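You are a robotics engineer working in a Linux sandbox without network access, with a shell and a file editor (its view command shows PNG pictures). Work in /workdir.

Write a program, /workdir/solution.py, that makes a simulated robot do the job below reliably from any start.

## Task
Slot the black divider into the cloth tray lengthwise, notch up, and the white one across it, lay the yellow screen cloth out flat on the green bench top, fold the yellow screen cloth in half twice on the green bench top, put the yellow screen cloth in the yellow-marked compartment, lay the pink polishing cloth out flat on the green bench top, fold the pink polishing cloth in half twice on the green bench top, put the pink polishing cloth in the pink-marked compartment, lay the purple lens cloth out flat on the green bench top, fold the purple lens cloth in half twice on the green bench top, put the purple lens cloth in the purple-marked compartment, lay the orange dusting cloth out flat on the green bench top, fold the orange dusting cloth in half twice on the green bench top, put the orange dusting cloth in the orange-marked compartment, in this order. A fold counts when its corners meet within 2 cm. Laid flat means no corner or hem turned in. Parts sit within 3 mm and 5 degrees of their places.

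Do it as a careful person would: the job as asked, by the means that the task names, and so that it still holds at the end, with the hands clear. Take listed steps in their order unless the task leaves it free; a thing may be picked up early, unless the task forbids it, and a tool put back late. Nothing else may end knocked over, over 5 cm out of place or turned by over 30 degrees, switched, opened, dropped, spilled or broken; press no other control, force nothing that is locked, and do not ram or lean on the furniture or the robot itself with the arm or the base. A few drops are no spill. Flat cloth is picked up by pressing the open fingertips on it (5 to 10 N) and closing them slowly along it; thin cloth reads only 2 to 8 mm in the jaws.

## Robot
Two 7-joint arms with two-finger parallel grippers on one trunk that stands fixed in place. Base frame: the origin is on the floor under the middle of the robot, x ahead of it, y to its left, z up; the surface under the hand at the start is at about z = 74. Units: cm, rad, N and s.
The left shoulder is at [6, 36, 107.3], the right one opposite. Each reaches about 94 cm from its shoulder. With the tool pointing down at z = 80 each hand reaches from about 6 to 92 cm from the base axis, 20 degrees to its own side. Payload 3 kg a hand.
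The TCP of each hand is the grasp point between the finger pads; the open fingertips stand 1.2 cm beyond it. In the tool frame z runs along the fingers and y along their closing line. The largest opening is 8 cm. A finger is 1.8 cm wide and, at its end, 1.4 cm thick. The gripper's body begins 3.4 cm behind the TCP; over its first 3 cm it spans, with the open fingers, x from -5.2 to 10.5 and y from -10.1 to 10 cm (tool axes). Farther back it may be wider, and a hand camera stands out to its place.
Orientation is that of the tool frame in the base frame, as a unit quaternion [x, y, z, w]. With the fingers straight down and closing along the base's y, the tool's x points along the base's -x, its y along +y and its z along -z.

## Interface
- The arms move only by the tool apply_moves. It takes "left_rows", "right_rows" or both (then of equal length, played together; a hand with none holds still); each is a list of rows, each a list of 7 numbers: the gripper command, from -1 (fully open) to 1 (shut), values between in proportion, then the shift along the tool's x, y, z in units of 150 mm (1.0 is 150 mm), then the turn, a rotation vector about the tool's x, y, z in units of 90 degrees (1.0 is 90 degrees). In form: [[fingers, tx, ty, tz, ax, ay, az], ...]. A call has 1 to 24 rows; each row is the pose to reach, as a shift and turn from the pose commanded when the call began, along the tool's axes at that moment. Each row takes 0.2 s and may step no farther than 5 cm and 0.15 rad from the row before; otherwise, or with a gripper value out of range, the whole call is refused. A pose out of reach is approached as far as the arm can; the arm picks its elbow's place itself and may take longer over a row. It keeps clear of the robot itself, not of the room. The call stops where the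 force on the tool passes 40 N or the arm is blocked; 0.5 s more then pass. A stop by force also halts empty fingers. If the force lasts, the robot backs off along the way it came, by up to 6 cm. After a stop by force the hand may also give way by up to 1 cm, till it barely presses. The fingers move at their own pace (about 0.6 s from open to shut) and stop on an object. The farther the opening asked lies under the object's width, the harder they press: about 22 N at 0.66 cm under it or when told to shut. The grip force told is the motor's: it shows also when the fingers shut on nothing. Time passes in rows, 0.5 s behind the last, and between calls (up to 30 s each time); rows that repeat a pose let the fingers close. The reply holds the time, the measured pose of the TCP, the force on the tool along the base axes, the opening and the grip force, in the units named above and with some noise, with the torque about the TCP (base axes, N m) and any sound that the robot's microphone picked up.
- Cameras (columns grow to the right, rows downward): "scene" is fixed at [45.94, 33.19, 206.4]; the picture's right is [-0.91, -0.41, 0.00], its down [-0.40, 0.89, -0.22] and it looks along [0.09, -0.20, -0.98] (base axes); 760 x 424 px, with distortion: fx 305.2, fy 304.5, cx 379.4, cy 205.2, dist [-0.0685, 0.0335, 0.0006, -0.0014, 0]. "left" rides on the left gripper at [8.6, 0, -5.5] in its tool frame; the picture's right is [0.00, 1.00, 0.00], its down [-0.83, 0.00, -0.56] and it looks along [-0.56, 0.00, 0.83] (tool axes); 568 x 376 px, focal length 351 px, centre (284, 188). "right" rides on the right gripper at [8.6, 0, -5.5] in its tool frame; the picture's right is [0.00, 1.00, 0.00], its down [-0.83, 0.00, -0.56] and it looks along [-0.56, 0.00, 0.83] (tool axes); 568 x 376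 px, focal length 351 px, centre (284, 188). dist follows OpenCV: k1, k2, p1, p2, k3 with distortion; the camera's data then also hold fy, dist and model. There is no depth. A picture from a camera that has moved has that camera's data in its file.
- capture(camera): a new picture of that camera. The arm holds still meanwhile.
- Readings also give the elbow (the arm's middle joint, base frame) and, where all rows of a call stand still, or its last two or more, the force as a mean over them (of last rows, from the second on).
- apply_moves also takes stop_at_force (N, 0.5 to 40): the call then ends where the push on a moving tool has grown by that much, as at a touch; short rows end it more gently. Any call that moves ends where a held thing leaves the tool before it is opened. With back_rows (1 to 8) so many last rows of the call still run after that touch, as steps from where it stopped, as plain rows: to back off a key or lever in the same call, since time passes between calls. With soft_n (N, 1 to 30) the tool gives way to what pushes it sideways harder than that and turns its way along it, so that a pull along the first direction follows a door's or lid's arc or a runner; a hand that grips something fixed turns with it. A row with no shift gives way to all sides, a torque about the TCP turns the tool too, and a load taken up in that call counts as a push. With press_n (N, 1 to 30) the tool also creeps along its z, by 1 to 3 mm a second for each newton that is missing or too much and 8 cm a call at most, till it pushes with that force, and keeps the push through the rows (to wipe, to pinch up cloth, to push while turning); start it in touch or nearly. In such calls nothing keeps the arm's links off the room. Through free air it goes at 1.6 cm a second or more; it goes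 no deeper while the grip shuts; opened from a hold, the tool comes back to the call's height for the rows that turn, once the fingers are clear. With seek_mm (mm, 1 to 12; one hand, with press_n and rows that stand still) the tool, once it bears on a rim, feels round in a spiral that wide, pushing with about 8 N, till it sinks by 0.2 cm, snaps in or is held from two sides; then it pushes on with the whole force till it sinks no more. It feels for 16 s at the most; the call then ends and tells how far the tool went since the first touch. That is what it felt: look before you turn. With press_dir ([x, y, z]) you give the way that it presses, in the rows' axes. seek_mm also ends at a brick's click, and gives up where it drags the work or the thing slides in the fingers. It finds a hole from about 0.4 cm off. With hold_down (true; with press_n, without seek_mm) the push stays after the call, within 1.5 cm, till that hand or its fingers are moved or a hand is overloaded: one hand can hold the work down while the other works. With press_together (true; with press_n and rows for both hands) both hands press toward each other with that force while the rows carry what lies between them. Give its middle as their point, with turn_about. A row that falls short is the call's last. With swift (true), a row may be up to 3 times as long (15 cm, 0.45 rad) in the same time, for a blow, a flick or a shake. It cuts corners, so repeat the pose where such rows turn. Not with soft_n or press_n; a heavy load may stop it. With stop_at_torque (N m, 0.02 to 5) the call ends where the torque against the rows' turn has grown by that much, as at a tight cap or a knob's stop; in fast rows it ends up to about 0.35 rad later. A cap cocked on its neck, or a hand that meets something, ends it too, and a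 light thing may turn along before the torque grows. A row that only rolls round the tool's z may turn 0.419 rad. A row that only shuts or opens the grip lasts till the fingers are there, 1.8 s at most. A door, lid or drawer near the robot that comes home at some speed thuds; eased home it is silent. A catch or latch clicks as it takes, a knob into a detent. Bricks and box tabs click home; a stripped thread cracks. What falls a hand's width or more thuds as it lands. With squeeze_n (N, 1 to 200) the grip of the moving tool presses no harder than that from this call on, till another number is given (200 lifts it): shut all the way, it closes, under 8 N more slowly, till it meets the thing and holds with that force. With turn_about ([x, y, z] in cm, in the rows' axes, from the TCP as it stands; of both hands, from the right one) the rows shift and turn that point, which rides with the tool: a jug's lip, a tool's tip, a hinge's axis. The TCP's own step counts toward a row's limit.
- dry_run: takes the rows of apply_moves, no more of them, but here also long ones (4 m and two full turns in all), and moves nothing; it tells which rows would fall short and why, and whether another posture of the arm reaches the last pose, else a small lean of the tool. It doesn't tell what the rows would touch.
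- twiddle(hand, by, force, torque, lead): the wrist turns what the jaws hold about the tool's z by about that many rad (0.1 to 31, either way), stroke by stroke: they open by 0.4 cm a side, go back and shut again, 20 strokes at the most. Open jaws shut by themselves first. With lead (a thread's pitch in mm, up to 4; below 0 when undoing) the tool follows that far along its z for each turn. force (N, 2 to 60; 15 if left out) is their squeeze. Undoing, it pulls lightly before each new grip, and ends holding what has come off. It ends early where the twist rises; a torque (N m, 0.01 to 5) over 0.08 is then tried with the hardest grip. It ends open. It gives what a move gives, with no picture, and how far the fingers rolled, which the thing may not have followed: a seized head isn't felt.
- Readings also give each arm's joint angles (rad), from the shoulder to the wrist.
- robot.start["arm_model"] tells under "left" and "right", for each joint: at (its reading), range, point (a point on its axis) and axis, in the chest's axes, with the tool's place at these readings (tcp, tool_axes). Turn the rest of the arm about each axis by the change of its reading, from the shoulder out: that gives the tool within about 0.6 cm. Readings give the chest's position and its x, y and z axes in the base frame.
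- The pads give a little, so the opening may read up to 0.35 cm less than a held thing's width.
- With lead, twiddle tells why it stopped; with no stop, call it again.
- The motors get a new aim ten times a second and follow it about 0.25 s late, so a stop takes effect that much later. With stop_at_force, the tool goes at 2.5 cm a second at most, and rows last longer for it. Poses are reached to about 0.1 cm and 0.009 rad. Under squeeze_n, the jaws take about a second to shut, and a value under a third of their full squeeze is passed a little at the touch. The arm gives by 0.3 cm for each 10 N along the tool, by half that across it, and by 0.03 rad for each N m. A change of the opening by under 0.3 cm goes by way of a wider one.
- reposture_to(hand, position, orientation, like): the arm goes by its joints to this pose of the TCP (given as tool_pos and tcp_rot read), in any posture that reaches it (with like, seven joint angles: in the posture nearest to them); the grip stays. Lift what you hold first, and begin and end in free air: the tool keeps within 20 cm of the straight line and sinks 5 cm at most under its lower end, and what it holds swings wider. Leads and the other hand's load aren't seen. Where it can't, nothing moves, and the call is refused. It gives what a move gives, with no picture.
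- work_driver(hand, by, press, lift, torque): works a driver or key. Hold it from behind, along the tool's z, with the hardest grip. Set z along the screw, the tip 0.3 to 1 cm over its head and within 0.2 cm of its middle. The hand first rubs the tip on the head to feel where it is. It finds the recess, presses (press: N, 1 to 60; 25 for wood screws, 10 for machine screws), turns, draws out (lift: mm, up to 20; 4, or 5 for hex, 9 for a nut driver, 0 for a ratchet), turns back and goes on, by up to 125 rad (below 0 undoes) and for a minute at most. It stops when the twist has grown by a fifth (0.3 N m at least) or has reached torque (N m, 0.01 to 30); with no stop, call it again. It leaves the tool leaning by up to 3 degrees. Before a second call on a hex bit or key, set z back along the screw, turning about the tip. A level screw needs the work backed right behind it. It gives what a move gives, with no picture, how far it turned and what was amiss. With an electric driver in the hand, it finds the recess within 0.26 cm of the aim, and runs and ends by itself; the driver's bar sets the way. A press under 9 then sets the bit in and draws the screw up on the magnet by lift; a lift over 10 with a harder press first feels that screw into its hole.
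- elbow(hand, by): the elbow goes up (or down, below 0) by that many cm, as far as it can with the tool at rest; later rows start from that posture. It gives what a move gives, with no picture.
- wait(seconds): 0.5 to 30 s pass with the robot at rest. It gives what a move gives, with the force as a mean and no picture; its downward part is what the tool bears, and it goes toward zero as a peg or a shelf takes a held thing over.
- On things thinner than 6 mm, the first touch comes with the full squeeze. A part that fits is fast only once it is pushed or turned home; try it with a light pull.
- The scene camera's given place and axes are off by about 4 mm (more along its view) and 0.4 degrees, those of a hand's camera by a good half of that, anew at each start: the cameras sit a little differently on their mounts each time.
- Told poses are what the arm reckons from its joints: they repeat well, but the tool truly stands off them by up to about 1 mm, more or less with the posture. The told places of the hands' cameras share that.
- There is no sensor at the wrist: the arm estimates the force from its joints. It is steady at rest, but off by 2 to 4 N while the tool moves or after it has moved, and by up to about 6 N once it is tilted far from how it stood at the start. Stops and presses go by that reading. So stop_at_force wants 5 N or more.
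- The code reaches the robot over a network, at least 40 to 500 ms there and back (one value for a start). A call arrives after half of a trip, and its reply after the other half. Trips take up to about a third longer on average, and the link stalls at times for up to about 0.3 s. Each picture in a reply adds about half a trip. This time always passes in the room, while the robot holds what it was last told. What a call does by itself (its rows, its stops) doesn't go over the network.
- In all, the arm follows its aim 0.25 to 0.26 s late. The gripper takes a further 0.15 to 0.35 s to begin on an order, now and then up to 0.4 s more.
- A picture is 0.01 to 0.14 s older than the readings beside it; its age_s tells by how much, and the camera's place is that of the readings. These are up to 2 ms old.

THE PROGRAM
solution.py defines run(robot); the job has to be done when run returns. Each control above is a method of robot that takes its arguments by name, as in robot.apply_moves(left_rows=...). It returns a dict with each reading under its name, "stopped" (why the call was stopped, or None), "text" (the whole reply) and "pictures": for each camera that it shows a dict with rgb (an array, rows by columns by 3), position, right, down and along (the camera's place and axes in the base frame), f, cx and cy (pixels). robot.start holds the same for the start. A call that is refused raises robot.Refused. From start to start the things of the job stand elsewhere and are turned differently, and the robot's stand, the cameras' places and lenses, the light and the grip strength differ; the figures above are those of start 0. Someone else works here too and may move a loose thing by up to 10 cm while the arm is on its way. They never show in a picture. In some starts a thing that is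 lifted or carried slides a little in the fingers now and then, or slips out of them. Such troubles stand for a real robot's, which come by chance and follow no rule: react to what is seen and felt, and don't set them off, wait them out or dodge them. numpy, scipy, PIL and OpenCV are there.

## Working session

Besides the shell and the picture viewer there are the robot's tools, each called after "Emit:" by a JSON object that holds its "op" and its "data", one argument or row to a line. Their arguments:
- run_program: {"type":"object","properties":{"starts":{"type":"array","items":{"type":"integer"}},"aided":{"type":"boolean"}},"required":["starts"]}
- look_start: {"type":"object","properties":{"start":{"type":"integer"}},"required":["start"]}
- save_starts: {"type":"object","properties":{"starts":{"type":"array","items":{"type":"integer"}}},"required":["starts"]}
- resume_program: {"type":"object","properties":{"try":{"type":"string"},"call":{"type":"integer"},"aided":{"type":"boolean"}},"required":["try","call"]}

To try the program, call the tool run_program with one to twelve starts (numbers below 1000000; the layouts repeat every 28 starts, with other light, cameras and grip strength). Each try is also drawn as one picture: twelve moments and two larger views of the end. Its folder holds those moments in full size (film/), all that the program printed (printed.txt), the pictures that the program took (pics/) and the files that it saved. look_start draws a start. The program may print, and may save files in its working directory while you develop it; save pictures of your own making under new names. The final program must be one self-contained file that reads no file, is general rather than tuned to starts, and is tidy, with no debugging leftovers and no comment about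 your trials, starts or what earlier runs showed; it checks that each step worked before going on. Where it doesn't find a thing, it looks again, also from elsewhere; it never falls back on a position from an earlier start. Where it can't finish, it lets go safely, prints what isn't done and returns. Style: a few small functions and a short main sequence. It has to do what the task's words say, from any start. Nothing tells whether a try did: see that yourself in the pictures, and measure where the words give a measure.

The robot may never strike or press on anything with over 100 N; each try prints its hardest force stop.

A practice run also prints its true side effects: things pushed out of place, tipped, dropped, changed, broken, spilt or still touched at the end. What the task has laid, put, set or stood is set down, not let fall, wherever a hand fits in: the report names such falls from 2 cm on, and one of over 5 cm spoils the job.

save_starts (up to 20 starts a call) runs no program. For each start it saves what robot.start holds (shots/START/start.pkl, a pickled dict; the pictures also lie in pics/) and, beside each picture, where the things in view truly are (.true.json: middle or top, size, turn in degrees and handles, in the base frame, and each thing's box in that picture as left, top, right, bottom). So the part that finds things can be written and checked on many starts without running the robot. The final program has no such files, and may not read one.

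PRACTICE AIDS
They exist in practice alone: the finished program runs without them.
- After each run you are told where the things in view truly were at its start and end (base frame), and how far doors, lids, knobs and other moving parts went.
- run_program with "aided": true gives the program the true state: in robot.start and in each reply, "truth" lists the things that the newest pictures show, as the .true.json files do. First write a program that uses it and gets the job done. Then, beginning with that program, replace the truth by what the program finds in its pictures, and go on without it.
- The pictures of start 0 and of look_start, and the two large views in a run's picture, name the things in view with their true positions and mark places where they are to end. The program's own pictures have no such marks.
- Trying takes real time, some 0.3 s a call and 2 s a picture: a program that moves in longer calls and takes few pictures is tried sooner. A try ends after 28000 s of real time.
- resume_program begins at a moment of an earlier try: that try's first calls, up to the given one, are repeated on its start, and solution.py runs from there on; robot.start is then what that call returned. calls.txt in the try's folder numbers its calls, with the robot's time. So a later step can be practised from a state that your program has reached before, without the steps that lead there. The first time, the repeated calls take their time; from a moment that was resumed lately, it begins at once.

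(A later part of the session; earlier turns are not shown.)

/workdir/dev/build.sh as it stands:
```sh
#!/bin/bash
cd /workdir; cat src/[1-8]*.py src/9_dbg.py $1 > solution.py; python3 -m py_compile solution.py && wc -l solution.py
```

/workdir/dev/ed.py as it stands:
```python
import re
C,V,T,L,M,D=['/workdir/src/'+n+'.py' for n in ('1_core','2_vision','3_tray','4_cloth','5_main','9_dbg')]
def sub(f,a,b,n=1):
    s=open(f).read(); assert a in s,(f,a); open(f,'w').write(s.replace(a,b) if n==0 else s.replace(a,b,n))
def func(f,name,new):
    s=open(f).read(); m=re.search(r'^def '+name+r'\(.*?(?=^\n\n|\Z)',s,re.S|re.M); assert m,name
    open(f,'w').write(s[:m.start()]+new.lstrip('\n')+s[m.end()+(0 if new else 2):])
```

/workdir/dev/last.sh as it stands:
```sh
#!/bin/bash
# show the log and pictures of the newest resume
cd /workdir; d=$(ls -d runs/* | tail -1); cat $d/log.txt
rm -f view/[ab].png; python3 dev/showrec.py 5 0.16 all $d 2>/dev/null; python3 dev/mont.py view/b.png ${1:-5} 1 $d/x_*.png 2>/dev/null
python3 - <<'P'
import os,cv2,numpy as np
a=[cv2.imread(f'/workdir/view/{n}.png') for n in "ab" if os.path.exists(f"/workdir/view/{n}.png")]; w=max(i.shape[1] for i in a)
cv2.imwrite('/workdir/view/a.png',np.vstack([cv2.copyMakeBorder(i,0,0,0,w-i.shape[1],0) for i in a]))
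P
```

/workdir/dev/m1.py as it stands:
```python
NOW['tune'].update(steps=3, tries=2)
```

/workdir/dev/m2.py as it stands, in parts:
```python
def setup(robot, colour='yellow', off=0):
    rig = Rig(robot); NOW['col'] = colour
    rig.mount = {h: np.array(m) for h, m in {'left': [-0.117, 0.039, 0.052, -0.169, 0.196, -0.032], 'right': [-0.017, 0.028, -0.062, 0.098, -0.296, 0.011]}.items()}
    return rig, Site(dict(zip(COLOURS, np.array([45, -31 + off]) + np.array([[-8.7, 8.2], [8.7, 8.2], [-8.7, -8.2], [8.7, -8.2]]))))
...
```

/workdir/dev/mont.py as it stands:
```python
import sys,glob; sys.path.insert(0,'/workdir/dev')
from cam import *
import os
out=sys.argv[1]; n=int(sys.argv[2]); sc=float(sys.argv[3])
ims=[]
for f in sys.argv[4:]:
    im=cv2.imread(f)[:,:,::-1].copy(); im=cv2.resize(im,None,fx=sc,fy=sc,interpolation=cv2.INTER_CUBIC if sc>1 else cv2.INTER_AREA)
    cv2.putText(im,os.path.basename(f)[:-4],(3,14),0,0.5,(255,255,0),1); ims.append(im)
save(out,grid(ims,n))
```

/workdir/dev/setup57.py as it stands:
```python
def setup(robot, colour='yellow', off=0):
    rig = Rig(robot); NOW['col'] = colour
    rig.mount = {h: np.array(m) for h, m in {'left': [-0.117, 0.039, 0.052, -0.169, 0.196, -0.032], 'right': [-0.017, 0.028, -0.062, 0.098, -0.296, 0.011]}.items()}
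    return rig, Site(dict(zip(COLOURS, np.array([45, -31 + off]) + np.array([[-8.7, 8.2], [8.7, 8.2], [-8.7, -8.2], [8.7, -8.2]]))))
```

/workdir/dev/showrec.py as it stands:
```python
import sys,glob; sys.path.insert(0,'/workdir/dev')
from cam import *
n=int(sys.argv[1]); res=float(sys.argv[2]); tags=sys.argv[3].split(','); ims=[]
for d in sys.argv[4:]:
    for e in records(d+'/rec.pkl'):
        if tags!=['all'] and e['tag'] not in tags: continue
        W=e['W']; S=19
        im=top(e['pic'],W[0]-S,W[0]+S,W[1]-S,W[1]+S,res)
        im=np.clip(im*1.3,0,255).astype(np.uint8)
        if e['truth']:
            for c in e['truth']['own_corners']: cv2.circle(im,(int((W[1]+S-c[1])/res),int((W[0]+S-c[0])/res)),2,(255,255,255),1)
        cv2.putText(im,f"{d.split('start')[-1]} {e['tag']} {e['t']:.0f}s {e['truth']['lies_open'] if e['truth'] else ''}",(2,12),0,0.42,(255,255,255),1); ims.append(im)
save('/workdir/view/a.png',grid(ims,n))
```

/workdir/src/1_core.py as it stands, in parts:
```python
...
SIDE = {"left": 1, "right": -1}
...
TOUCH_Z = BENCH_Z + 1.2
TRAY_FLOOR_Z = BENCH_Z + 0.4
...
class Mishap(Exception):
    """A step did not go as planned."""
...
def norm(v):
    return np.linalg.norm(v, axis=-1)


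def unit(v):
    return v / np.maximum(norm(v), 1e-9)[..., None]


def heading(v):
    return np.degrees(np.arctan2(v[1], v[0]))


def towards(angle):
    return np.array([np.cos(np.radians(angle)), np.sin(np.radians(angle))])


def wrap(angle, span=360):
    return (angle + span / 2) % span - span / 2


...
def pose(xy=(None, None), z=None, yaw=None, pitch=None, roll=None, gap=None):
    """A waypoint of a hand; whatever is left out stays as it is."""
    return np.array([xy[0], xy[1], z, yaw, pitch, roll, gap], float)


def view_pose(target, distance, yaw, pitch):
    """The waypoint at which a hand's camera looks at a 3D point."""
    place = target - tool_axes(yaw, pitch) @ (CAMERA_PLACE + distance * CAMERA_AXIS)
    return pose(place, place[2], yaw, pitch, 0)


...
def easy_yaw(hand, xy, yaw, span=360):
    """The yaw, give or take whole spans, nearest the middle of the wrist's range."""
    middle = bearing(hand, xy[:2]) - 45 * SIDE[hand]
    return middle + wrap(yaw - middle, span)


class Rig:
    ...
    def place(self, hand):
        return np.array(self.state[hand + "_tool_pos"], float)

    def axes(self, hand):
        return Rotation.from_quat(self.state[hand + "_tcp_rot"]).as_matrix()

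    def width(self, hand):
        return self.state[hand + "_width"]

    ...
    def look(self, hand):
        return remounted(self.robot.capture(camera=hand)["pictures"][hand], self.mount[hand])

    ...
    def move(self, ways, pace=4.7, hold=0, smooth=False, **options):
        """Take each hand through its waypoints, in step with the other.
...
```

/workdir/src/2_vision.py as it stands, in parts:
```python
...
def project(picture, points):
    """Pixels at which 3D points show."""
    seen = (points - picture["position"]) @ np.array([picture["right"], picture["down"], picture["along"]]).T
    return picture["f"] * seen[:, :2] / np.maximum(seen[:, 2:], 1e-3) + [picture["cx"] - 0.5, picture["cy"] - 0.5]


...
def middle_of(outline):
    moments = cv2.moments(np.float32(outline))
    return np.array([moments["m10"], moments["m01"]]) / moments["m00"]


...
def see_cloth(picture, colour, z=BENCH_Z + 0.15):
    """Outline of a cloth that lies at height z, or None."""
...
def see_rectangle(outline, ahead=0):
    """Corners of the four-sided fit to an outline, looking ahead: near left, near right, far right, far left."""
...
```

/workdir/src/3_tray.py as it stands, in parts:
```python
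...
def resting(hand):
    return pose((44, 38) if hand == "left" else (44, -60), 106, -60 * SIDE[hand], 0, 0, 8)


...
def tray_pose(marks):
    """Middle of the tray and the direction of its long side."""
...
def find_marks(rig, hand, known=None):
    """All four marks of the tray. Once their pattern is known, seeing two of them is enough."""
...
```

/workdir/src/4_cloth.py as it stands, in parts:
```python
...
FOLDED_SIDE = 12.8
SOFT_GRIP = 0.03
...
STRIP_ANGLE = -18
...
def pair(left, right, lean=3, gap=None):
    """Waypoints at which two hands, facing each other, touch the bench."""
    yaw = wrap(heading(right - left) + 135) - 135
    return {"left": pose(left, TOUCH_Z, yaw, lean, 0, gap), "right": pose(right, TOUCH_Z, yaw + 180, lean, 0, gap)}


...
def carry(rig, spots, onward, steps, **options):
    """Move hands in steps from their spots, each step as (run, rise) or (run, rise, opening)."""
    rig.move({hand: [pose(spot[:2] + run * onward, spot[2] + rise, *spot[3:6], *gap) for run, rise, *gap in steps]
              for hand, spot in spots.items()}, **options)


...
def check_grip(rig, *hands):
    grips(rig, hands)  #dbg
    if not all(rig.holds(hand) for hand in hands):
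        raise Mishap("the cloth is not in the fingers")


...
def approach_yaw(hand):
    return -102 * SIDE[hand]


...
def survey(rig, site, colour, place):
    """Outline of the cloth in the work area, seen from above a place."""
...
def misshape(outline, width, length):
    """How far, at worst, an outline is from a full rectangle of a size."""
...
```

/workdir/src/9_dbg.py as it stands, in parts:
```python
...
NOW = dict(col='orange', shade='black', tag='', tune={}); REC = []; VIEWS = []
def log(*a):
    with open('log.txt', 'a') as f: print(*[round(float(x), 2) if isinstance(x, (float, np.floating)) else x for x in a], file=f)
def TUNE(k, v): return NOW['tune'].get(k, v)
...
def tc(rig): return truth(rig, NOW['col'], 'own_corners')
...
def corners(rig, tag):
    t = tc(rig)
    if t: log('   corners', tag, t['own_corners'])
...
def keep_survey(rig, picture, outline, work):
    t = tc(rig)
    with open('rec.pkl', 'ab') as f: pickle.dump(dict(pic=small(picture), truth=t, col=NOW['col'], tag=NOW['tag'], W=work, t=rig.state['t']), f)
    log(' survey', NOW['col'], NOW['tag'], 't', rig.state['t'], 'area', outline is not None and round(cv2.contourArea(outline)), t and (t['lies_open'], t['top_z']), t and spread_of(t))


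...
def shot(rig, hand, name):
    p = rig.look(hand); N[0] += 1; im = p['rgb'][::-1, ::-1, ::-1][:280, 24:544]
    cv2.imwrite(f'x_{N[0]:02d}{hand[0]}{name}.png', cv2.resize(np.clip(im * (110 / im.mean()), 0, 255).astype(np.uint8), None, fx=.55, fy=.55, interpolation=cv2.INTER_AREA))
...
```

```bash
cd /workdir && bash dev/last.sh 4
```

```text
   corners pre [[34.3, 4.9, 74.3], [35.5, 5.3, 75.4], [59.1, -2.0, 75.2], [58.4, -2.1, 74.9]]
drag 75.67 [-2.0, -4.0, 4.3]
   corners drag [[34.6, 5.1, 74.3], [36.2, 5.8, 75.4], [58.7, -1.5, 75.2], [58.2, -1.8, 74.9]]
hem at [0.9200000000000026, 0.20000000000000195]
pinch 75.65 [-1.7, -1.4, 5.5] [-1.7, 1.0, 6.5]
   grips 0.26 [-8.4 -8.4  3. ] 0.26 [-0.3  8.5  0.4]
   corners pinch [[35.2, 6.0, 74.5], [39.1, 5.4, 75.3], [56.1, -0.1, 74.8], [57.2, -0.6, 75.3]]
   grips 0.26 [-6.5 -8.2  6.1] 0.26 [-0.2  8.4  4.2]
   corners hang [[44.4, 12.9, 74.1], [37.2, 6.4, 79.3], [41.9, 4.1, 78.7], [44.8, 10.9, 74.1]]
   corners laid [[44.8, 13.6, 74.1], [45.5, 3.2, 75.3], [45.2, 2.8, 74.2], [45.8, 11.2, 74.1]]
 survey yellow  t 659.6 area 184 (0.3, 77.6) [ 1.1  2.6  8.2  8.4 10.6 10.8]
   corners f2 [[44.8, 13.6, 74.1], [45.3, 3.1, 75.2], [45.2, 2.8, 74.1], [45.8, 11.2, 74.1]]
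  shape [17.14 12.65 13.26 16.27] blunt 3.38 ragged 1.55
```

View /workdir/view/a.png

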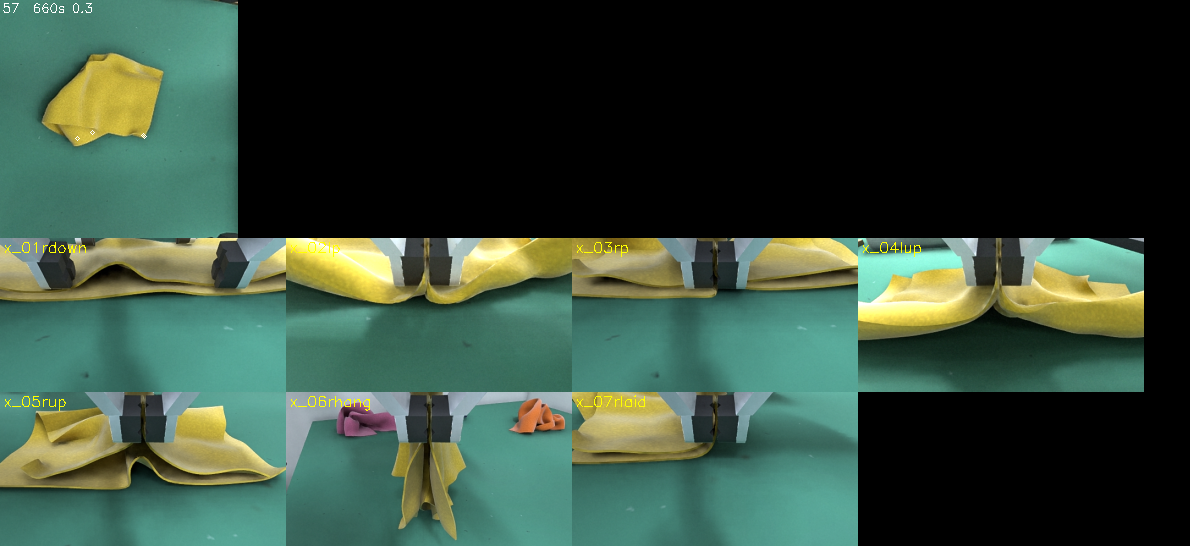

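```bash
cd /workdir && cat > dev/x3.py <<'E'
def straddle(rig, hand, tip, d, b, gap, yaw=None, lean=0):
    yaw = easy_yaw(hand, tip, heading(d), 180) if yaw is None else yaw
    spot = pose(tip + b * d, TOUCH_Z, yaw, lean, 0, gap)
    rig.move({hand: [spot + [0, 0, r, 0, 0, 0, 0] for r in (8, 4, 1.5, .4)]})
    rig.move({hand: [pose(z=TOUCH_Z - 0.4)]}, pace=0.08, stop_at_force=5)
    z = rig.place(hand)[2]; shot(rig, hand, 'd')
    for a, e in ((gap, gap * .5), (gap * .5, SOFT_GRIP)):
        rig.move({hand: [pose(z=z + .02, gap=g) for g in np.linspace(a, e, int((a - e) / .36) + 2)]}); shot(rig, hand, '')
    rig.move({hand: [pose(spot[:2] + d, z + 3)]}, pace=1.5); shot(rig, hand, 'up')
    c = np.array(tc(rig)['own_corners']); q = (c - rig.place(hand)) @ rig.axes(hand)
    log((b, gap), 'touch', z, 'w', rig.width(hand), q[np.argsort(norm(q))[:2]].round(1).tolist())
    rig.move({hand: [pose(spot[:2] - .5 * d, z + .5), pose(gap=3), pose(gap=7), pose(), pose(), pose(z=z + 3)]}, pace=1.5); shot(rig, hand, 'off')
    rig.move({hand: [pose(z=z + 8)]}); corners(rig, 'off')
E
cat > dev/r2.py <<'E'
def run(robot):
    rig, site = setup(robot)
    try:
        nl, nr, fr, fl = see_rectangle(see_cloth(rig.look('left'), 'yellow'), -18)
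        rig.move({'left': [resting('left')]})
        d = unit(unit(nr - fr) + unit(fl - fr)); straddle(rig, 'right', fr, d, 1.4, 6, heading(d))
        d = unit(unit(fr - nr) + unit(nl - nr)); straddle(rig, 'right', nr, d, 2.6, 8, heading(d))
    except Exception: log(traceback.format_exc())
E
cat dev/setup57.py dev/x3.py dev/r2.py > dev/m2.py; bash dev/build.sh dev/m2.py
```

```text
1107 solution.py
```

Emit:
{"op": "resume_program", "data": {
  "try": "034_start57",
  "call": 234,
  "aided": true
}}

```text
start 57: the program ran to its end; ended at 671 s after 26 calls; force stops 0; side effects: none; picture: runs/042_start57/film.png
truly, at the start (base frame, cm): black divider middle [68.5, -10.6, 76.5], turned -100.0 degrees; white divider middle [73.6, -11.5, 76.5], turned -100.0 degrees; yellow screen cloth middle [35.2, 27.4, 75.7], its own corners [[38.9, 26.5, 74.1], [34.3, 35.1, 74.1], [31.3, 21.8, 74.6], [36.6, 16.1, 74.2]], 22% lying open; green bench top top [63.0, 2.5, 74.0], turned 90.0 degrees; yellow-marked compartment top [36.3, -22.8, 74.4], turned -90.0 degrees; pink polishing cloth middle [37.8, 51.6, 75.8], its own corners [[39.9, 44.9, 74.1], [32.3, 53.0, 74.1], [33.4, 63.5, 74.1], [42.4, 48.2, 74.2]], 38% lying open; pink-marked compartment top [53.7, -22.8, 74.4], turned -90.0 degrees; purple lens cloth middle [60.5, 53.3, 75.7], its own corners [[62.2, 56.0, 74.1], [56.0, 61.4, 74.3], [48.4, 55.0, 74.1], [61.6, 44.3, 74.1]], 38% lying open; purple-marked compartment top [36.3, -39.2, 74.4], turned -90.0 degrees; orange dusting cloth middle [62.9, 28.5, 75.9], its own corners [[59.0, 22.3, 74.1], [55.3, 27.8, 74.1], [54.7, 37.2, 74.4], [73.9, 32.8, 74.1]], 37% lying open; orange-marked compartment top [53.7, -39.2, 74.4], turned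 -90.0 degrees; cloth tray middle [45.0, -31.0, 76.0], turned -90.0 degrees; divider stand middle [71.0, -11.0, 75.0], turned -100.0 degrees; black test plug middle [68.4, -67.7, 74.5], turned -90.0 degrees
truly, at the end (base frame, cm): black divider middle [45.0, -31.0, 76.1], turned -180.0 degrees; white divider middle [44.9, -31.0, 76.1], turned -90.0 degrees; yellow screen cloth middle [47.7, 6.3, 74.4], its own corners [[34.1, 5.9, 74.1], [36.2, 5.7, 76.2], [57.2, -3.5, 74.8], [56.8, -3.4, 74.8]], 48% lying open; green bench top top [63.0, 2.5, 74.0], turned 90.0 degrees; yellow-marked compartment top [36.3, -22.8, 74.4], turned -90.0 degrees; pink polishing cloth middle [37.8, 51.6, 75.8], its own corners [[39.9, 44.9, 74.1], [32.3, 53.0, 74.1], [33.4, 63.5, 74.1], [42.4, 48.2, 74.2]], 38% lying open; pink-marked compartment top [53.7, -22.8, 74.4], turned -90.0 degrees; purple lens cloth middle [60.5, 53.3, 75.7], its own corners [[62.2, 56.0, 74.1], [56.0, 61.4, 74.3], [48.4, 55.0, 74.1], [61.6, 44.3, 74.1]], 38% lying open; purple-marked compartment top [36.3, -39.2, 74.4], turned -90.0 degrees; orange dusting cloth middle [81.2, 35.7, 76.2], its own corners [[77.4, 36.0, 74.1], [73.1, 35.7, 74.1], [80.4, 36.5, 74.1], [87.1, 32.7, 74.1]], 21% lying open; orange-marked compartment top [53.7, -39.2, 74.4], turned -90.0 degrees; cloth tray middle [45.0, -31.0, 76.0], turned -90.0 degrees; divider stand middle [71.0, -11.0, 75.0], turned -101.0 degrees
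```

```bash
cd /workdir && bash dev/last.sh 5
```

```text
(1.4, 6) touch 75.22 w 0.22 [[-0.1, 0.1, -0.1], [-0.4, 0.0, -1.2]]
   corners off [[34.7, 4.6, 74.3], [35.9, 5.0, 75.4], [58.6, -2.8, 74.9], [58.4, -2.8, 74.8]]
(2.6, 8) touch 75.21 w 0.26 [[1.5, 0.1, 1.2], [-1.8, 0.1, -1.1]]
   corners off [[34.1, 5.9, 74.1], [36.2, 5.7, 76.2], [57.2, -3.5, 74.8], [56.8, -3.4, 74.8]]
```

View /workdir/view/a.png

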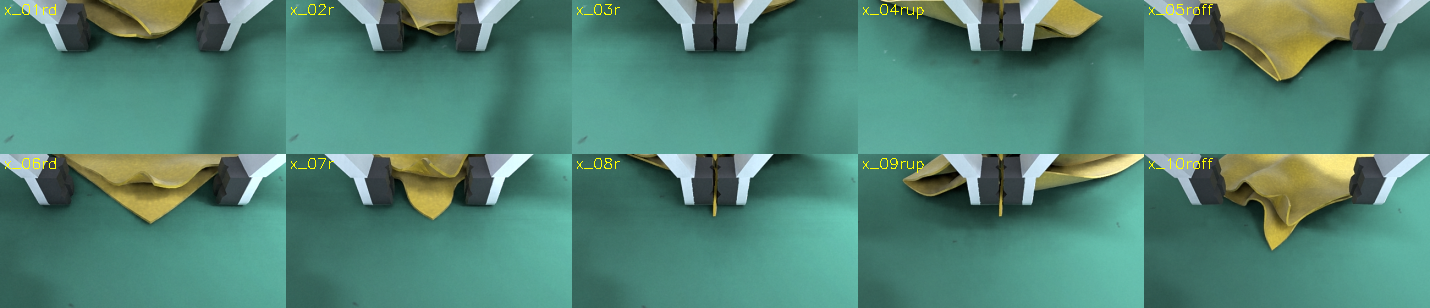

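```bash
cd /workdir && cat > dev/r2.py <<'E'
def run(robot):
    rig, site = setup(robot)
    try:
        ims = []
        P = np.array([50, 8, 106.])
        for yaw, pitch, plane in ((-90, 0, 'yz'), (0, 0, 'xz'), (-100, 80, 'xy')):
            rig.move({'left': [pose(P, P[2], yaw, 0, 0, 6), pose(pitch=pitch)], 'right': [pose((55, -30), 104, approach_yaw("right"), 55), view_pose(P + [0, 0, 5 if pitch == 0 else -1], 42, 100, 85 if pitch else 80)]})
            rig.move({'right': [pose(z=106 if pitch == 0 else 102, pitch=62 if pitch == 0 else 70)]})
            p = rig.look('right'); im = p['rgb'][:, :, ::-1].copy()
            u, v = np.mgrid[-13:13:.07, -13:13:.07]
            pts = dict(yz=[0 * u, v, u - 10], xz=[v, 0 * u, u - 10], xy=[u, v, 0 * u - 4.5])[plane]
            pts = np.stack(pts, -1).reshape(-1, 3) @ rig.axes('left').T + rig.place('left')
            o = cv2.remap(im, np.float32(project(p, pts)).reshape(*u.shape, 2), None, cv2.INTER_LINEAR)
            for k in range(-10, 11, 5):
                i = int((k + 13) / .07); o[i, ::3] = o[::3, i] = (0, 0, 255)
            ims.append(o)
        cv2.imwrite('x_1.png', np.hstack(ims))
    except Exception: log(traceback.format_exc())
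E
cat dev/setup57.py dev/r2.py > dev/m2.py; bash dev/build.sh dev/m2.py
```

```text
1104 solution.py
```

Emit:
{"op": "resume_program", "data": {
  "try": "034_start57",
  "call": 234
}}

```text
start 57: the program ran to its end; ended at 636 s after 9 calls; force stops 0; side effects: none; picture: runs/043_start57/film.png
truly, at the start (base frame, cm): black divider middle [68.5, -10.6, 76.5], turned -100.0 degrees; white divider middle [73.6, -11.5, 76.5], turned -100.0 degrees; yellow screen cloth middle [35.2, 27.4, 75.7], its own corners [[38.9, 26.5, 74.1], [34.3, 35.1, 74.1], [31.3, 21.8, 74.6], [36.6, 16.1, 74.2]], 22% lying open; green bench top top [63.0, 2.5, 74.0], turned 90.0 degrees; yellow-marked compartment top [36.3, -22.8, 74.4], turned -90.0 degrees; pink polishing cloth middle [37.8, 51.6, 75.8], its own corners [[39.9, 44.9, 74.1], [32.3, 53.0, 74.1], [33.4, 63.5, 74.1], [42.4, 48.2, 74.2]], 38% lying open; pink-marked compartment top [53.7, -22.8, 74.4], turned -90.0 degrees; purple lens cloth middle [60.5, 53.3, 75.7], its own corners [[62.2, 56.0, 74.1], [56.0, 61.4, 74.3], [48.4, 55.0, 74.1], [61.6, 44.3, 74.1]], 38% lying open; purple-marked compartment top [36.3, -39.2, 74.4], turned -90.0 degrees; orange dusting cloth middle [62.9, 28.5, 75.9], its own corners [[59.0, 22.3, 74.1], [55.3, 27.8, 74.1], [54.7, 37.2, 74.4], [73.9, 32.8, 74.1]], 37% lying open; orange-marked compartment top [53.7, -39.2, 74.4], turned -90.0 degrees; cloth tray middle [45.0, -31.0, 76.0], turned -90.0 degrees; divider stand middle [71.0, -11.0, 75.0], turned -100.0 degrees; black test plug middle [68.4, -67.7, 74.5], turned -90.0 degrees
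truly, at the end (base frame, cm): black divider middle [45.0, -31.0, 76.1], turned -180.0 degrees; white divider middle [44.9, -31.0, 76.1], turned -90.0 degrees; yellow screen cloth middle [48.3, 6.5, 74.4], its own corners [[34.3, 4.9, 74.3], [35.5, 5.3, 75.4], [59.1, -2.0, 75.2], [58.4, -2.1, 74.9]], 51% lying open; green bench top top [63.0, 2.5, 74.0], turned 90.0 degrees; yellow-marked compartment top [36.3, -22.8, 74.4], turned -90.0 degrees; pink polishing cloth middle [37.8, 51.6, 75.8], its own corners [[39.9, 44.9, 74.1], [32.3, 53.0, 74.1], [33.4, 63.5, 74.1], [42.4, 48.2, 74.2]], 38% lying open; pink-marked compartment top [53.7, -22.8, 74.4], turned -90.0 degrees; purple lens cloth middle [60.5, 53.3, 75.7], its own corners [[62.2, 56.0, 74.1], [56.0, 61.4, 74.3], [48.4, 55.0, 74.1], [61.6, 44.3, 74.1]], 38% lying open; purple-marked compartment top [36.3, -39.2, 74.4], turned -90.0 degrees; orange dusting cloth middle [81.2, 35.7, 76.2], its own corners [[77.4, 36.0, 74.1], [73.1, 35.7, 74.1], [80.4, 36.5, 74.1], [87.1, 32.7, 74.1]], 21% lying open; orange-marked compartment top [53.7, -39.2, 74.4], turned -90.0 degrees; cloth tray middle [45.0, -31.0, 76.0], turned -90.0 degrees; divider stand middle [71.0, -11.0, 75.0], turned -101.0 degrees
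```

```bash
cd /workdir && bash dev/last.sh 1
```

```text
cat: runs/043_start57/log.txt: No such file or directory
```

View /workdir/view/a.png

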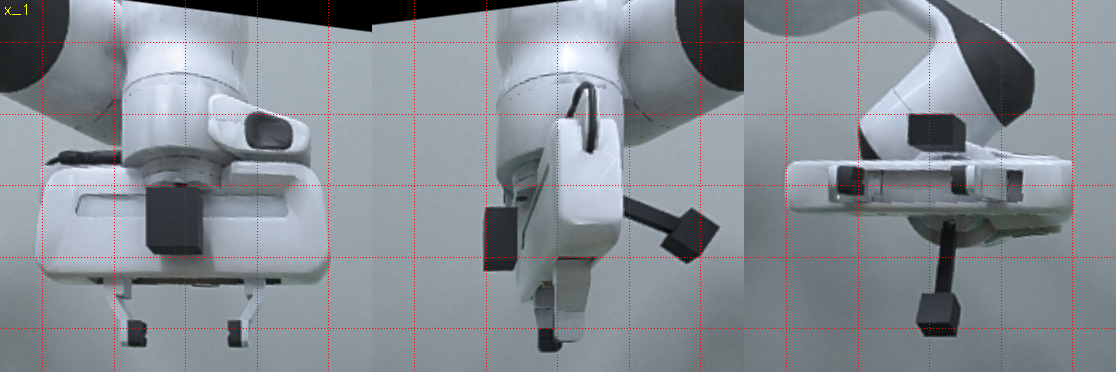

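```bash
cd /workdir; cat dev/t1.py dev/mock.py dev/clear.py
```

```text
exec(open('/workdir/dev/mock.py').read())
Mock.elbow=lambda s,hand,by: s.s
H=[e for s in (1,3) for e in pickle.load(open(f'/workdir/runs/012_start{s}/hang.pkl','rb'))]
shapes=[]
for e in H:
    sh=np.mgrid[-13:13:0.3,-13:13:0.3,-36:-4:0.3].reshape(3,-1).T; g=np.r_[HANG_AXIS,HANG_Z]
    miss=[]
    for i,turn in ((1,-60),(2,-30),(4,30),(6,90)):
        p=e['views'][i]['pic']; m=cv2.drawContours(np.zeros((376,568),np.uint8),[max(contours(tint_mask(p,'yellow',True)),key=cv2.contourArea)],0,1,-1)
        miss.append(beside(p,m,g+turned(sh,-SIDE[e['holder']]*turn)))
    a,b=np.sort(miss,0).swapaxes(0,1); miss=np.maximum(a[-2],b[-1])
    mg=miss[np.argmin(sh[:,2]+3*miss)]+.3; shapes.append((sh[miss<mg],mg))
def box(x0,x1,y0,y1):
    c=np.array([[x0,y0],[x1,y0],[x1,y1],[x0,y1],[x0,y0]]); return np.float32(np.vstack([np.linspace(c[i],c[i+1],100) for i in range(4)]))
real_shape=hanging_shape; covered=lambda *a: False
for off in (-10,0,10):
    print('off',off); rig=Rig(Mock()); tray=np.array([45,-31.+off]); marks=dict(zip(COLOURS,tray+np.array([[-8.7,8.2],[8.7,8.2],[-8.7,-8.2],[8.7,-8.2]])))
    site=Site(marks); y=site.work[1]; see_marks=lambda p: marks
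    seq=[shapes[0],shapes[1]] if off else [shapes[0],shapes[0],shapes[1]]
    hanging_mask=lambda p,c: np.ones((376,568),np.uint8); beside=lambda p,m,x: np.array([10.*(x[:,2]<HANG_Z+seq[0][0][:,2].min())]*2)
    hanging_shape=lambda *a: (real_shape(*a),seq.pop(0))[1]
    def rb(c,l,w,a): return np.float32(c+turned(box(-l/2,l/2,-w/2,w/2),a))
    W=site.work; m=marks['purple']; O=[box(50,68,off+35,off+55),rb(W+[2,0],14,25,0),rb(W,25,25,0),rb(W,25,12.8,STRIP_ANGLE),rb(W-6*towards(STRIP_ANGLE),12.8,12.8,STRIP_ANGLE),rb(m,12.8,12.8,0)]
    see_cloth=lambda p,c,*a: O.pop(0) if c=='purple' else None
    do_cloth(rig,site,'purple'); set_down(rig,site); print(rig.state['t'])
"""Kinematic stand-in: checks row limits, reach and Python errors of the motion routines."""
import sys,pickle,os; sys.path.insert(0,'/workdir/dev')
import kin, cam
from clear import clear
import numpy as np
from scipy.spatial.transform import Rotation as Rot
class Mock:
    class Refused(Exception): pass
    def __init__(s):
        s.start=pickle.load(open('/workdir/shots/0/start.pkl','rb')); s.s={k:v for k,v in s.start.items() if k!='pictures'}; s.s['text']=''; s.pics=[]
    def apply_moves(s,**k):
        st=dict(s.s)
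        for h in ('left','right'):
            rows=k.get(h+'_rows')
            if rows is None: continue
            assert 1<=len(rows)<=24; n=len(rows)
            p0=np.array(st[h+'_tool_pos']); R0=Rot.from_quat(st[h+'_tcp_rot']).as_matrix(); p,R=p0,R0; q=st[h+'_joint angles']; worst=0
            for r in rows:
                assert np.isfinite(r).all()
                p2=p0+R0@np.array(r[1:4])*15; R2=R0@Rot.from_rotvec(np.array(r[4:])*np.pi/2).as_matrix()
                assert np.linalg.norm(p2-p)<5 and Rot.from_matrix(R.T@R2).magnitude()<0.15,(p2-p,Rot.from_matrix(R.T@R2).magnitude())
                p,R=p2,R2; q,e=kin.ik(h,q,p,R); worst=max(worst,e)
            if worst>0.3: print('  short',h,round(worst,1),p,q,[f.function for f in __import__('inspect').stack()[4:6]])
            st[h+'_tool_pos']=p; st[h+'_tcp_rot']=Rot.from_matrix(R).as_quat(); st[h+'_joint angles']=q; st[h+'_width']=max(0.2,4*(1-rows[-1][0]))
        c=clear(st['left_joint angles'],st['right_joint angles']); Q=np.array([st['left_joint angles'],st['right_joint angles']])
        if c<18.5 or Q[:,3].max()>2.92 or Q[:,3].min()<.75 or abs(Q[:,2]).max()>1.3: print('  tight %.0f'%c,Q[:,:4].ravel(),st['left_tool_pos'].round(),st['right_tool_pos'].round(),[f.function for f in __import__('inspect').stack()[3:6]])
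        st['t']=round(st['t']+0.2*n+0.8,1); st['stopped']=None; s.s=st; return st
    def reposture_to(s,hand,position,orientation,like):
        st=dict(s.s); q,e=kin.ik(hand,like,np.array(position),Rot.from_quat(orientation).as_matrix(),100); st[hand+'_joint angles']=q; st['t']+=3; s.s=st; return st
    def capture(s,camera): return {'pictures':{camera:s.pics.pop(0) if s.pics else s.start['pictures'][camera]}}
os.chdir('/tmp'); exec(open('/workdir/solution.py').read())
import sys; sys.path.insert(0,'/workdir/dev')
import kin,re,numpy as np
np.set_printoptions(precision=2,suppress=True,linewidth=200)
def links(h,q):
    x,R,P,A=kin.fk(h,q); e=P[3]; w=P[5]
    return np.linspace(e,w,12), np.linspace(w,x-R[:,2]*14,6)
def clear(ql,qr):
    a,b=links('left',ql),links('right',qr)
    d=lambda u,v: np.linalg.norm(u[:,None]-v,axis=-1).min()
    return min(d(a[0],b[0]),d(a[0],b[1]),d(a[1],b[0]))
def parse(f):
    for l in open(f):
        yield float(l.split()[0]),{('left' if m[0]=='l' else 'right'):(np.array(m[1].split(),float),np.array(m[2].split(),float)) for m in re.findall(r'([lr]) \[([^\]]*)\] F\[[^\]]*\] q\[([^\]]*)\]',l)}
if __name__=='__main__':
    x,R,P,A=kin.fk('left',kin.M['left']['at']); print(P)
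    Q={}
    for t,d in parse(sys.argv[1]):
        out=''
        for h,(p,q) in d.items():
            if h in Q:
                q2,e=kin.track(h,Q[h],p[:3],kin.tool(*p[3:6])); dev=np.linalg.norm(kin.fk(h,q2)[2][3]-kin.fk(h,q)[2][3])
                out+=f' {h[0]} {p[:5].round().astype(int)} q{q[:4]} dev {dev:.0f}'
            Q[h]=q
        if float(sys.argv[2])<=t<=float(sys.argv[3]) and len(d)==2: print(t,out,'clear %.0f'%clear(Q['left'],Q['right']))
```

```bash
cd /workdir && python3 - <<'E'
exec(open('dev/ed.py').read())
func(L,'covered','')
func(L,'take_end','''
def corner_of(box, index):
    """A corner of a box and the direction that halves its angle."""
    return box[index], unit(unit(box[index - 1] - box[index]) + unit(box[index - 3] - box[index]))


def straddle(rig, hand, tip, inward, depth):
    """Set the fingers on the bench on both sides of a corner and close them, so that they gather all its layers."""
    gap = min(2 * depth + 3.4, 8)
    spot = pose(tip + depth * inward, TOUCH_Z, easy_yaw(hand, tip, heading(inward)), 0, 0, gap)
    carry(rig, {hand: spot}, -towards(spot[3]), [(4, 12, gap), (0, 4), (0, 1.4), (0, 0.4)])
    rig.move({hand: [pose(z=TOUCH_Z - 0.4)]}, pace=0.08, stop_at_force=5)
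    shot(rig, hand, "d")  #dbg
    rig.move({hand: [pose(z=rig.place(hand)[2] + 0.02, gap=gap) for gap in np.linspace(gap, SOFT_GRIP, int(gap / 0.4))]}, hold=2)
    check_grip(rig, hand)
    return spot[:2]
''')
func(L,'fold_second','''
def fold_second(rig, site, colour, outline):
    """Fold the far end of the doubled cloth onto the near one; returns its new outline."""
    box = see_rectangle(outline, STRIP_ANGLE)
    over = (box[0] + box[1] - box[2] - box[3]) / 2
    depth = TUNE("depth", 1.7)
    hems = straddle(rig, "right", *corner_of(box, 2), depth)
    rig.move({"right": [pose(z=TOUCH_Z + 0.8), pose(yaw=heading(box[3] - box[2]), pitch=20)]})
    shot(rig, "right", "turned")  #dbg
    crease = straddle(rig, "left", *corner_of(box, 3), depth)
    spots = pair(crease, hems, 18)
    run = norm(over) - 2 ** 0.5 * depth - TUNE("short", 0)
    carry(rig, spots, unit(over), [(0, 1), (0.1 * run, 4), (0.3 * run, 7.5), (0.55 * run, 8)], pace=2)
    check_grip(rig, *SIDE)
    shot(rig, "left", "mid"); shot(rig, "right", "mid")  #dbg
    carry(rig, spots, unit(over), [(0.8 * run, 5.5), (run - 0.6, 2.4), (run, 1.1)], pace=2)
    shot(rig, "left", "land"); shot(rig, "right", "land"); corners(rig, "land")  #dbg
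    carry(rig, spots, unit(over), [(run, 1.1, 1), (run + 0.5, 1.1, 2), (run + 1, 1.1, 3), (run + 1.5, 1.1, 4), (run + 2, 1.1, 5), (run + 2.5, 1.1)])
    shot(rig, "left", "open"); shot(rig, "right", "open"); corners(rig, "open")  #dbg
    carry(rig, spots, unit(over), [(run + 4, 1.1), (run + 5, 3), (run + 5, 6)], pace=1.5)
    NOW["tag"] = "f2"  #dbg
    outline = survey(rig, site, colour, middle_of(outline) + over / 4)
    corners(rig, "f2")  #dbg
    if misshape(outline, FOLDED_SIDE, FOLDED_SIDE) > 1.1:
        raise Mishap("the second fold is uneven")
    return outline
''')
func(L,'stow','''
def stow(rig, site, colour, outline):
    """Lift the folded cloth by its four corners and draw it down into its compartment."""
    site.marks = find_marks(rig, "right", site.marks)
    depth = TUNE("depth2", 2.2)
    tip, inward = corner_of(see_rectangle(outline, STRIP_ANGLE), 1)
    straddle(rig, "right", tip, inward, depth)
    carry(rig, {"right": rig.aim["right"].copy()}, inward, [(1, 3), (6, 11), (8, 21)], pace=2.5)
    check_grip(rig, "right")
    shot(rig, "right", "up"); corners(rig, "up")  #dbg
    angle = wrap(tray_pose(site.marks)[1], 90) + 135
    onward = -towards(angle)
    end = {"right": pose(site.marks[colour] + (FOLDED_SIDE / 2 ** 0.5 - depth) * onward, TOUCH_Z + 0.4, angle, 0, 0)}
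    carry(rig, end, onward, [(-16, 21)], smooth=True, hold=2)
    check_grip(rig, "right")
    carry(rig, end, onward, [(-16, 16), (-11, 11)], pace=1.5)
    shot(rig, "right", "in")  #dbg
    carry(rig, end, onward, [(-2, 2.5), (0, 0.5)], pace=1.5)
    shot(rig, "right", "in"); corners(rig, "in")  #dbg
    carry(rig, end, onward, [(0, 0.5, 1), (0, 0.5, 2), (0, 0.5, 3), (0, 0.5), (0, 0.5), (0, 4, 3), (0, 12, 8)], pace=2)
    place = site.marks[colour]
    rig.move({"right": [view_pose(np.append(place, TRAY_FLOOR_Z), 38, 60, -30)]})
    picture = rig.look("right")
    outline = see_cloth(picture, colour, TRAY_FLOOR_Z + 0.8)
    NOW["tag"] = "in"; keep_survey(rig, picture, outline, place); corners(rig, "stowed")  #dbg
    if outline is None or norm(middle_of(outline) - place) > 2.5 or misshape(outline, FOLDED_SIDE, FOLDED_SIDE) > 1.5:
        raise Mishap("the cloth does not lie folded in its compartment")
''')
E
bash dev/build.sh dev/m1.py && python3 dev/t1.py | grep -E "off|fold_second|stow|straddle|Error|^[0-9]" | cut -c1-200
```

```text
1080 solution.py
off -10
  tight 35 [-1.83 -0.07  2.7   1.9  -2.17  0.6   2.16  2.74] [ 42.   2. 110.] [ 43. -34.  96.] ['survey', 'fold_second', 'do_cloth']
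  tight 53 [ 0.42 -0.56 -0.44  2.6  -1.04 -1.27  0.93  3.04] [ 44.  38. 106.] [ 30. -43.  97.] ['carry', 'stow', 'do_cloth']
  tight 53 [ 0.42 -0.56 -0.44  2.6  -1.48 -1.65  1.59  2.93] [ 44.  38. 106.] [ 33. -46.  87.] ['carry', 'stow', 'do_cloth']
  short right 1.1 [ 41.14 -54.04  76.1 ] [-1.88 -1.73  1.86  2.56  1.88  1.53 -3.65] ['stow', 'do_cloth']
  tight 55 [ 0.42 -0.56 -0.44  2.6  -1.88 -1.73  1.86  2.56] [ 44.  38. 106.] [ 41. -54.  76.] ['carry', 'stow', 'do_cloth']
  short right 1.6 [ 41.14 -54.04  87.6 ] [-1.88 -1.73  1.54  2.61  1.61  1.7  -3.65] ['stow', 'do_cloth']
  tight 54 [ 0.42 -0.56 -0.44  2.6  -1.88 -1.73  1.54  2.61] [ 44.  38. 106.] [ 41. -54.  88.] ['carry', 'stow', 'do_cloth']
234.2
off 0
  tight 18 [-0.02  0.37  0.61  2.7   0.79  0.54  0.11  2.48] [36. 16. 76.] [33.  6. 76.] ['carry', 'fold_second', 'do_cloth']
  tight 36 [-0.6  -0.41  1.26  2.1  -1.95  0.57  2.14  2.71] [ 42.   9. 110.] [ 43. -27.  96.] ['survey', 'fold_second', 'do_cloth']
  tight 58 [ 0.3  -0.53 -0.34  2.6  -0.72 -1.45  1.02  3.04] [ 44.  38. 106.] [ 30. -33.  97.] ['carry', 'stow', 'do_cloth']
  short right 0.6 [ 33.37 -36.27  86.6 ] [-1.05 -1.69  1.6   2.99  1.62  1.68 -3.25] ['stow', 'do_cloth']
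  tight 56 [ 0.3  -0.53 -0.34  2.6  -1.05 -1.69  1.6   2.99] [ 44.  38. 106.] [ 33. -36.  87.] ['carry', 'stow', 'do_cloth']
  tight 55 [ 0.3  -0.53 -0.34  2.6  -1.56 -1.73  1.89  2.67] [ 44.  38. 106.] [ 41. -44.  76.] ['carry', 'stow', 'do_cloth']
  tight 53 [ 0.3  -0.53 -0.34  2.6  -1.58 -1.73  1.54  2.72] [ 44.  38. 106.] [ 41. -44.  88.] ['carry', 'stow', 'do_cloth']
262.6
off 10
  tight 25 [ 0.1  -0.01  0.28  3.03  0.69  0.37  0.26  2.39] [34. 28. 81.] [34.  6. 81.] ['carry', 'stroke_off', 'lay_down']
  tight 17 [-0.11  0.31  0.42  2.73  0.88  0.65  0.14  2.2 ] [39. 25. 76.] [36. 16. 76.] ['carry', 'fold_second', 'do_cloth']
  tight 17 [-0.16  0.29  0.48  2.79  0.96  0.64  0.11  2.21] [36. 26. 76.] [33. 16. 76.] ['carry', 'fold_second', 'do_cloth']
  tight 17 [-0.17  0.    0.49  2.93  1.01  0.5   0.11  2.27] [34. 27. 81.] [31. 17. 81.] ['carry', 'fold_second', 'do_cloth']
  tight 63 [ 0.15 -0.51 -0.19  2.6   0.27 -0.8   0.3   3.04] [ 44.  38. 106.] [ 30. -23.  97.] ['carry', 'stow', 'do_cloth']
  tight 62 [ 0.15 -0.51 -0.19  2.6  -0.5  -0.51  1.12  3.  ] [ 44.  38. 106.] [ 33. -26.  87.] ['carry', 'stow', 'do_cloth']
  tight 64 [ 0.15 -0.51 -0.19  2.6  -2.38 -0.38  2.68  2.71] [ 44.  38. 106.] [ 41. -34.  76.] ['carry', 'stow', 'do_cloth']
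  tight 77 [ 0.15 -0.51 -0.19  2.6  -2.11  0.31  2.03  2.85] [ 44.  38. 106.] [ 41. -34.  88.] ['carry', 'stow', 'do_cloth']
  tight 61 [ 0.15 -0.51 -0.19  2.6  -2.36  0.39  2.82  2.53] [ 44.  38. 106.] [ 37. -27. 103.] ['stow', 'do_cloth', '<module>']
237.4
```

```bash
cd /workdir && python3 - <<'E'
exec(open('dev/ed.py').read())
sub(L,"90) + 135","90) + 45"); sub(L,"TOUCH_Z + 0.4, angle, 0, 0)","TOUCH_Z + 0.4, angle, -14, 0)")
E
bash dev/build.sh dev/m1.py && python3 dev/t1.py | grep -E "off|stow|straddle|Error|^[0-9]" | cut -c1-200
cat > dev/r2.py <<'E'
def run(robot):
    rig, site = setup(robot)
    global misshape
    m = misshape; misshape = lambda *a: m(*a) * .5
    try:
        stow(rig, site, 'yellow', fold_second(rig, site, 'yellow', see_cloth(rig.look('left'), 'yellow')))
    except Exception: log(traceback.format_exc())
E
cat dev/setup57.py dev/r2.py > dev/m2.py; bash dev/build.sh dev/m2.py
```

```text
1080 solution.py
off -10
  tight 78 [ 0.42 -0.56 -0.44  2.6  -0.57 -0.25  0.01  2.94] [ 44.  38. 106.] [ 31. -54.  88.] ['carry', 'stow', 'do_cloth']
231.6
off 0
  tight 78 [ 0.3  -0.53 -0.34  2.6  -0.1  -0.38 -0.17  3.04] [ 44.  38. 106.] [ 31. -44.  88.] ['carry', 'stow', 'do_cloth']
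259.8
off 10
  tight 25 [ 0.1  -0.01  0.28  3.03  0.69  0.37  0.26  2.39] [34. 28. 81.] [34.  6. 81.] ['carry', 'stroke_off', 'lay_down']
  tight 74 [ 0.15 -0.51 -0.19  2.6   0.06  0.2  -0.06  2.94] [ 44.  38. 106.] [ 31. -34.  76.] ['carry', 'stow', 'do_cloth']
  tight 74 [ 0.15 -0.51 -0.19  2.6   0.28 -0.39 -0.18  3.04] [ 44.  38. 106.] [ 31. -34.  88.] ['carry', 'stow', 'do_cloth']
234.6
1090 solution.py
```

Emit:
{"op": "resume_program", "data": {
  "try": "034_start57",
  "call": 234,
  "aided": true
}}

```text
start 57: the program ran to its end; ended at 695 s after 25 calls; force stops 0; side effects: none; picture: runs/044_start57/film.png
truly, at the start (base frame, cm): black divider middle [68.5, -10.6, 76.5], turned -100.0 degrees; white divider middle [73.6, -11.5, 76.5], turned -100.0 degrees; yellow screen cloth middle [35.2, 27.4, 75.7], its own corners [[38.9, 26.5, 74.1], [34.3, 35.1, 74.1], [31.3, 21.8, 74.6], [36.6, 16.1, 74.2]], 22% lying open; green bench top top [63.0, 2.5, 74.0], turned 90.0 degrees; yellow-marked compartment top [36.3, -22.8, 74.4], turned -90.0 degrees; pink polishing cloth middle [37.8, 51.6, 75.8], its own corners [[39.9, 44.9, 74.1], [32.3, 53.0, 74.1], [33.4, 63.5, 74.1], [42.4, 48.2, 74.2]], 38% lying open; pink-marked compartment top [53.7, -22.8, 74.4], turned -90.0 degrees; purple lens cloth middle [60.5, 53.3, 75.7], its own corners [[62.2, 56.0, 74.1], [56.0, 61.4, 74.3], [48.4, 55.0, 74.1], [61.6, 44.3, 74.1]], 38% lying open; purple-marked compartment top [36.3, -39.2, 74.4], turned -90.0 degrees; orange dusting cloth middle [62.9, 28.5, 75.9], its own corners [[59.0, 22.3, 74.1], [55.3, 27.8, 74.1], [54.7, 37.2, 74.4], [73.9, 32.8, 74.1]], 37% lying open; orange-marked compartment top [53.7, -39.2, 74.4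], turned -90.0 degrees; cloth tray middle [45.0, -31.0, 76.0], turned -90.0 degrees; divider stand middle [71.0, -11.0, 75.0], turned -100.0 degrees; black test plug middle [68.4, -67.7, 74.5], turned -90.0 degrees
truly, at the end (base frame, cm): black divider middle [45.0, -31.0, 76.1], turned -180.0 degrees; white divider middle [44.9, -31.0, 76.1], turned -90.0 degrees; yellow screen cloth middle [34.0, 11.1, 74.9], its own corners [[35.7, 4.8, 74.3], [36.4, 4.4, 74.3], [29.9, 7.6, 77.8], [29.3, 7.1, 75.4]], 31% lying open; green bench top top [63.0, 2.5, 74.0], turned 90.0 degrees; yellow-marked compartment top [36.3, -22.8, 74.4], turned -90.0 degrees; pink polishing cloth middle [37.8, 51.6, 75.8], its own corners [[39.9, 44.9, 74.1], [32.3, 53.0, 74.1], [33.4, 63.5, 74.1], [42.4, 48.2, 74.2]], 38% lying open; pink-marked compartment top [53.7, -22.8, 74.4], turned -90.0 degrees; purple lens cloth middle [60.5, 53.3, 75.7], its own corners [[62.2, 56.0, 74.1], [56.0, 61.4, 74.3], [48.4, 55.0, 74.1], [61.6, 44.3, 74.1]], 38% lying open; orange dusting cloth middle [81.2, 35.7, 76.2], its own corners [[77.4, 36.0, 74.1], [73.1, 35.7, 74.1], [80.4, 36.5, 74.1], [87.1, 32.7, 74.1]], 21% lying open; orange-marked compartment top [53.7, -39.2, 74.4], turned -90.0 degrees; cloth tray middle [45.0, -31.0, 76.0], turned -90.0 degrees; divider stand middle [71.0, -11.0, 75.0], turned -101.0 degrees
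```

```bash
cd /workdir && bash dev/last.sh 5
```

```text
   grips 0.3 [0.3 0.1 0. ]
   grips 0.33 [-6.3  6.9 -0.5]
   grips 0.33 [-9.3 -0.2  3. ] 0.3 [0.2 0.1 0. ]
   corners land [[35.8, 4.8, 74.1], [37.3, 3.8, 74.1], [35.8, 4.7, 76.6], [36.0, 5.6, 76.1]]
   corners open [[35.8, 4.8, 74.1], [37.3, 3.8, 74.1], [32.4, 6.1, 77.3], [32.2, 7.1, 76.6]]
   elbow 686.5 4.5 left [-1.595, 0.134, 2.426] [0.515, -0.103, 0.272] 0.1 None
   elbow 691.0 2.9 right [-0.668, -0.546, 0.963] [0.419, -0.342, -0.192] 0.02 None
 survey yellow f2 t 693.9 area 184 (0.31, 77.8) [0.8 2.5 6.9 7.3 7.7 8. ]
   corners f2 [[35.7, 4.8, 74.3], [36.4, 4.4, 74.3], [29.9, 7.6, 77.8], [29.3, 7.1, 75.4]]
  shape [11.42 15.05 13.07 15.02] blunt 0.65 ragged 0.87
Traceback (most recent call last):
  File "solution.py", line 1089, in run
    stow(rig, site, 'yellow', fold_second(rig, site, 'yellow', see_cloth(rig.look('left'), 'yellow')))
                              ~~~~~~~~~~~^^^^^^^^^^^^^^^^^^^^^^^^^^^^^^^^^^^^^^^^^^^^^^^^^^^^^^^^^^^^
  File "solution.py", line 932, in fold_second
    raise Mishap("the second fold is uneven")
<run_path>.Mishap: the second fold is uneven
```

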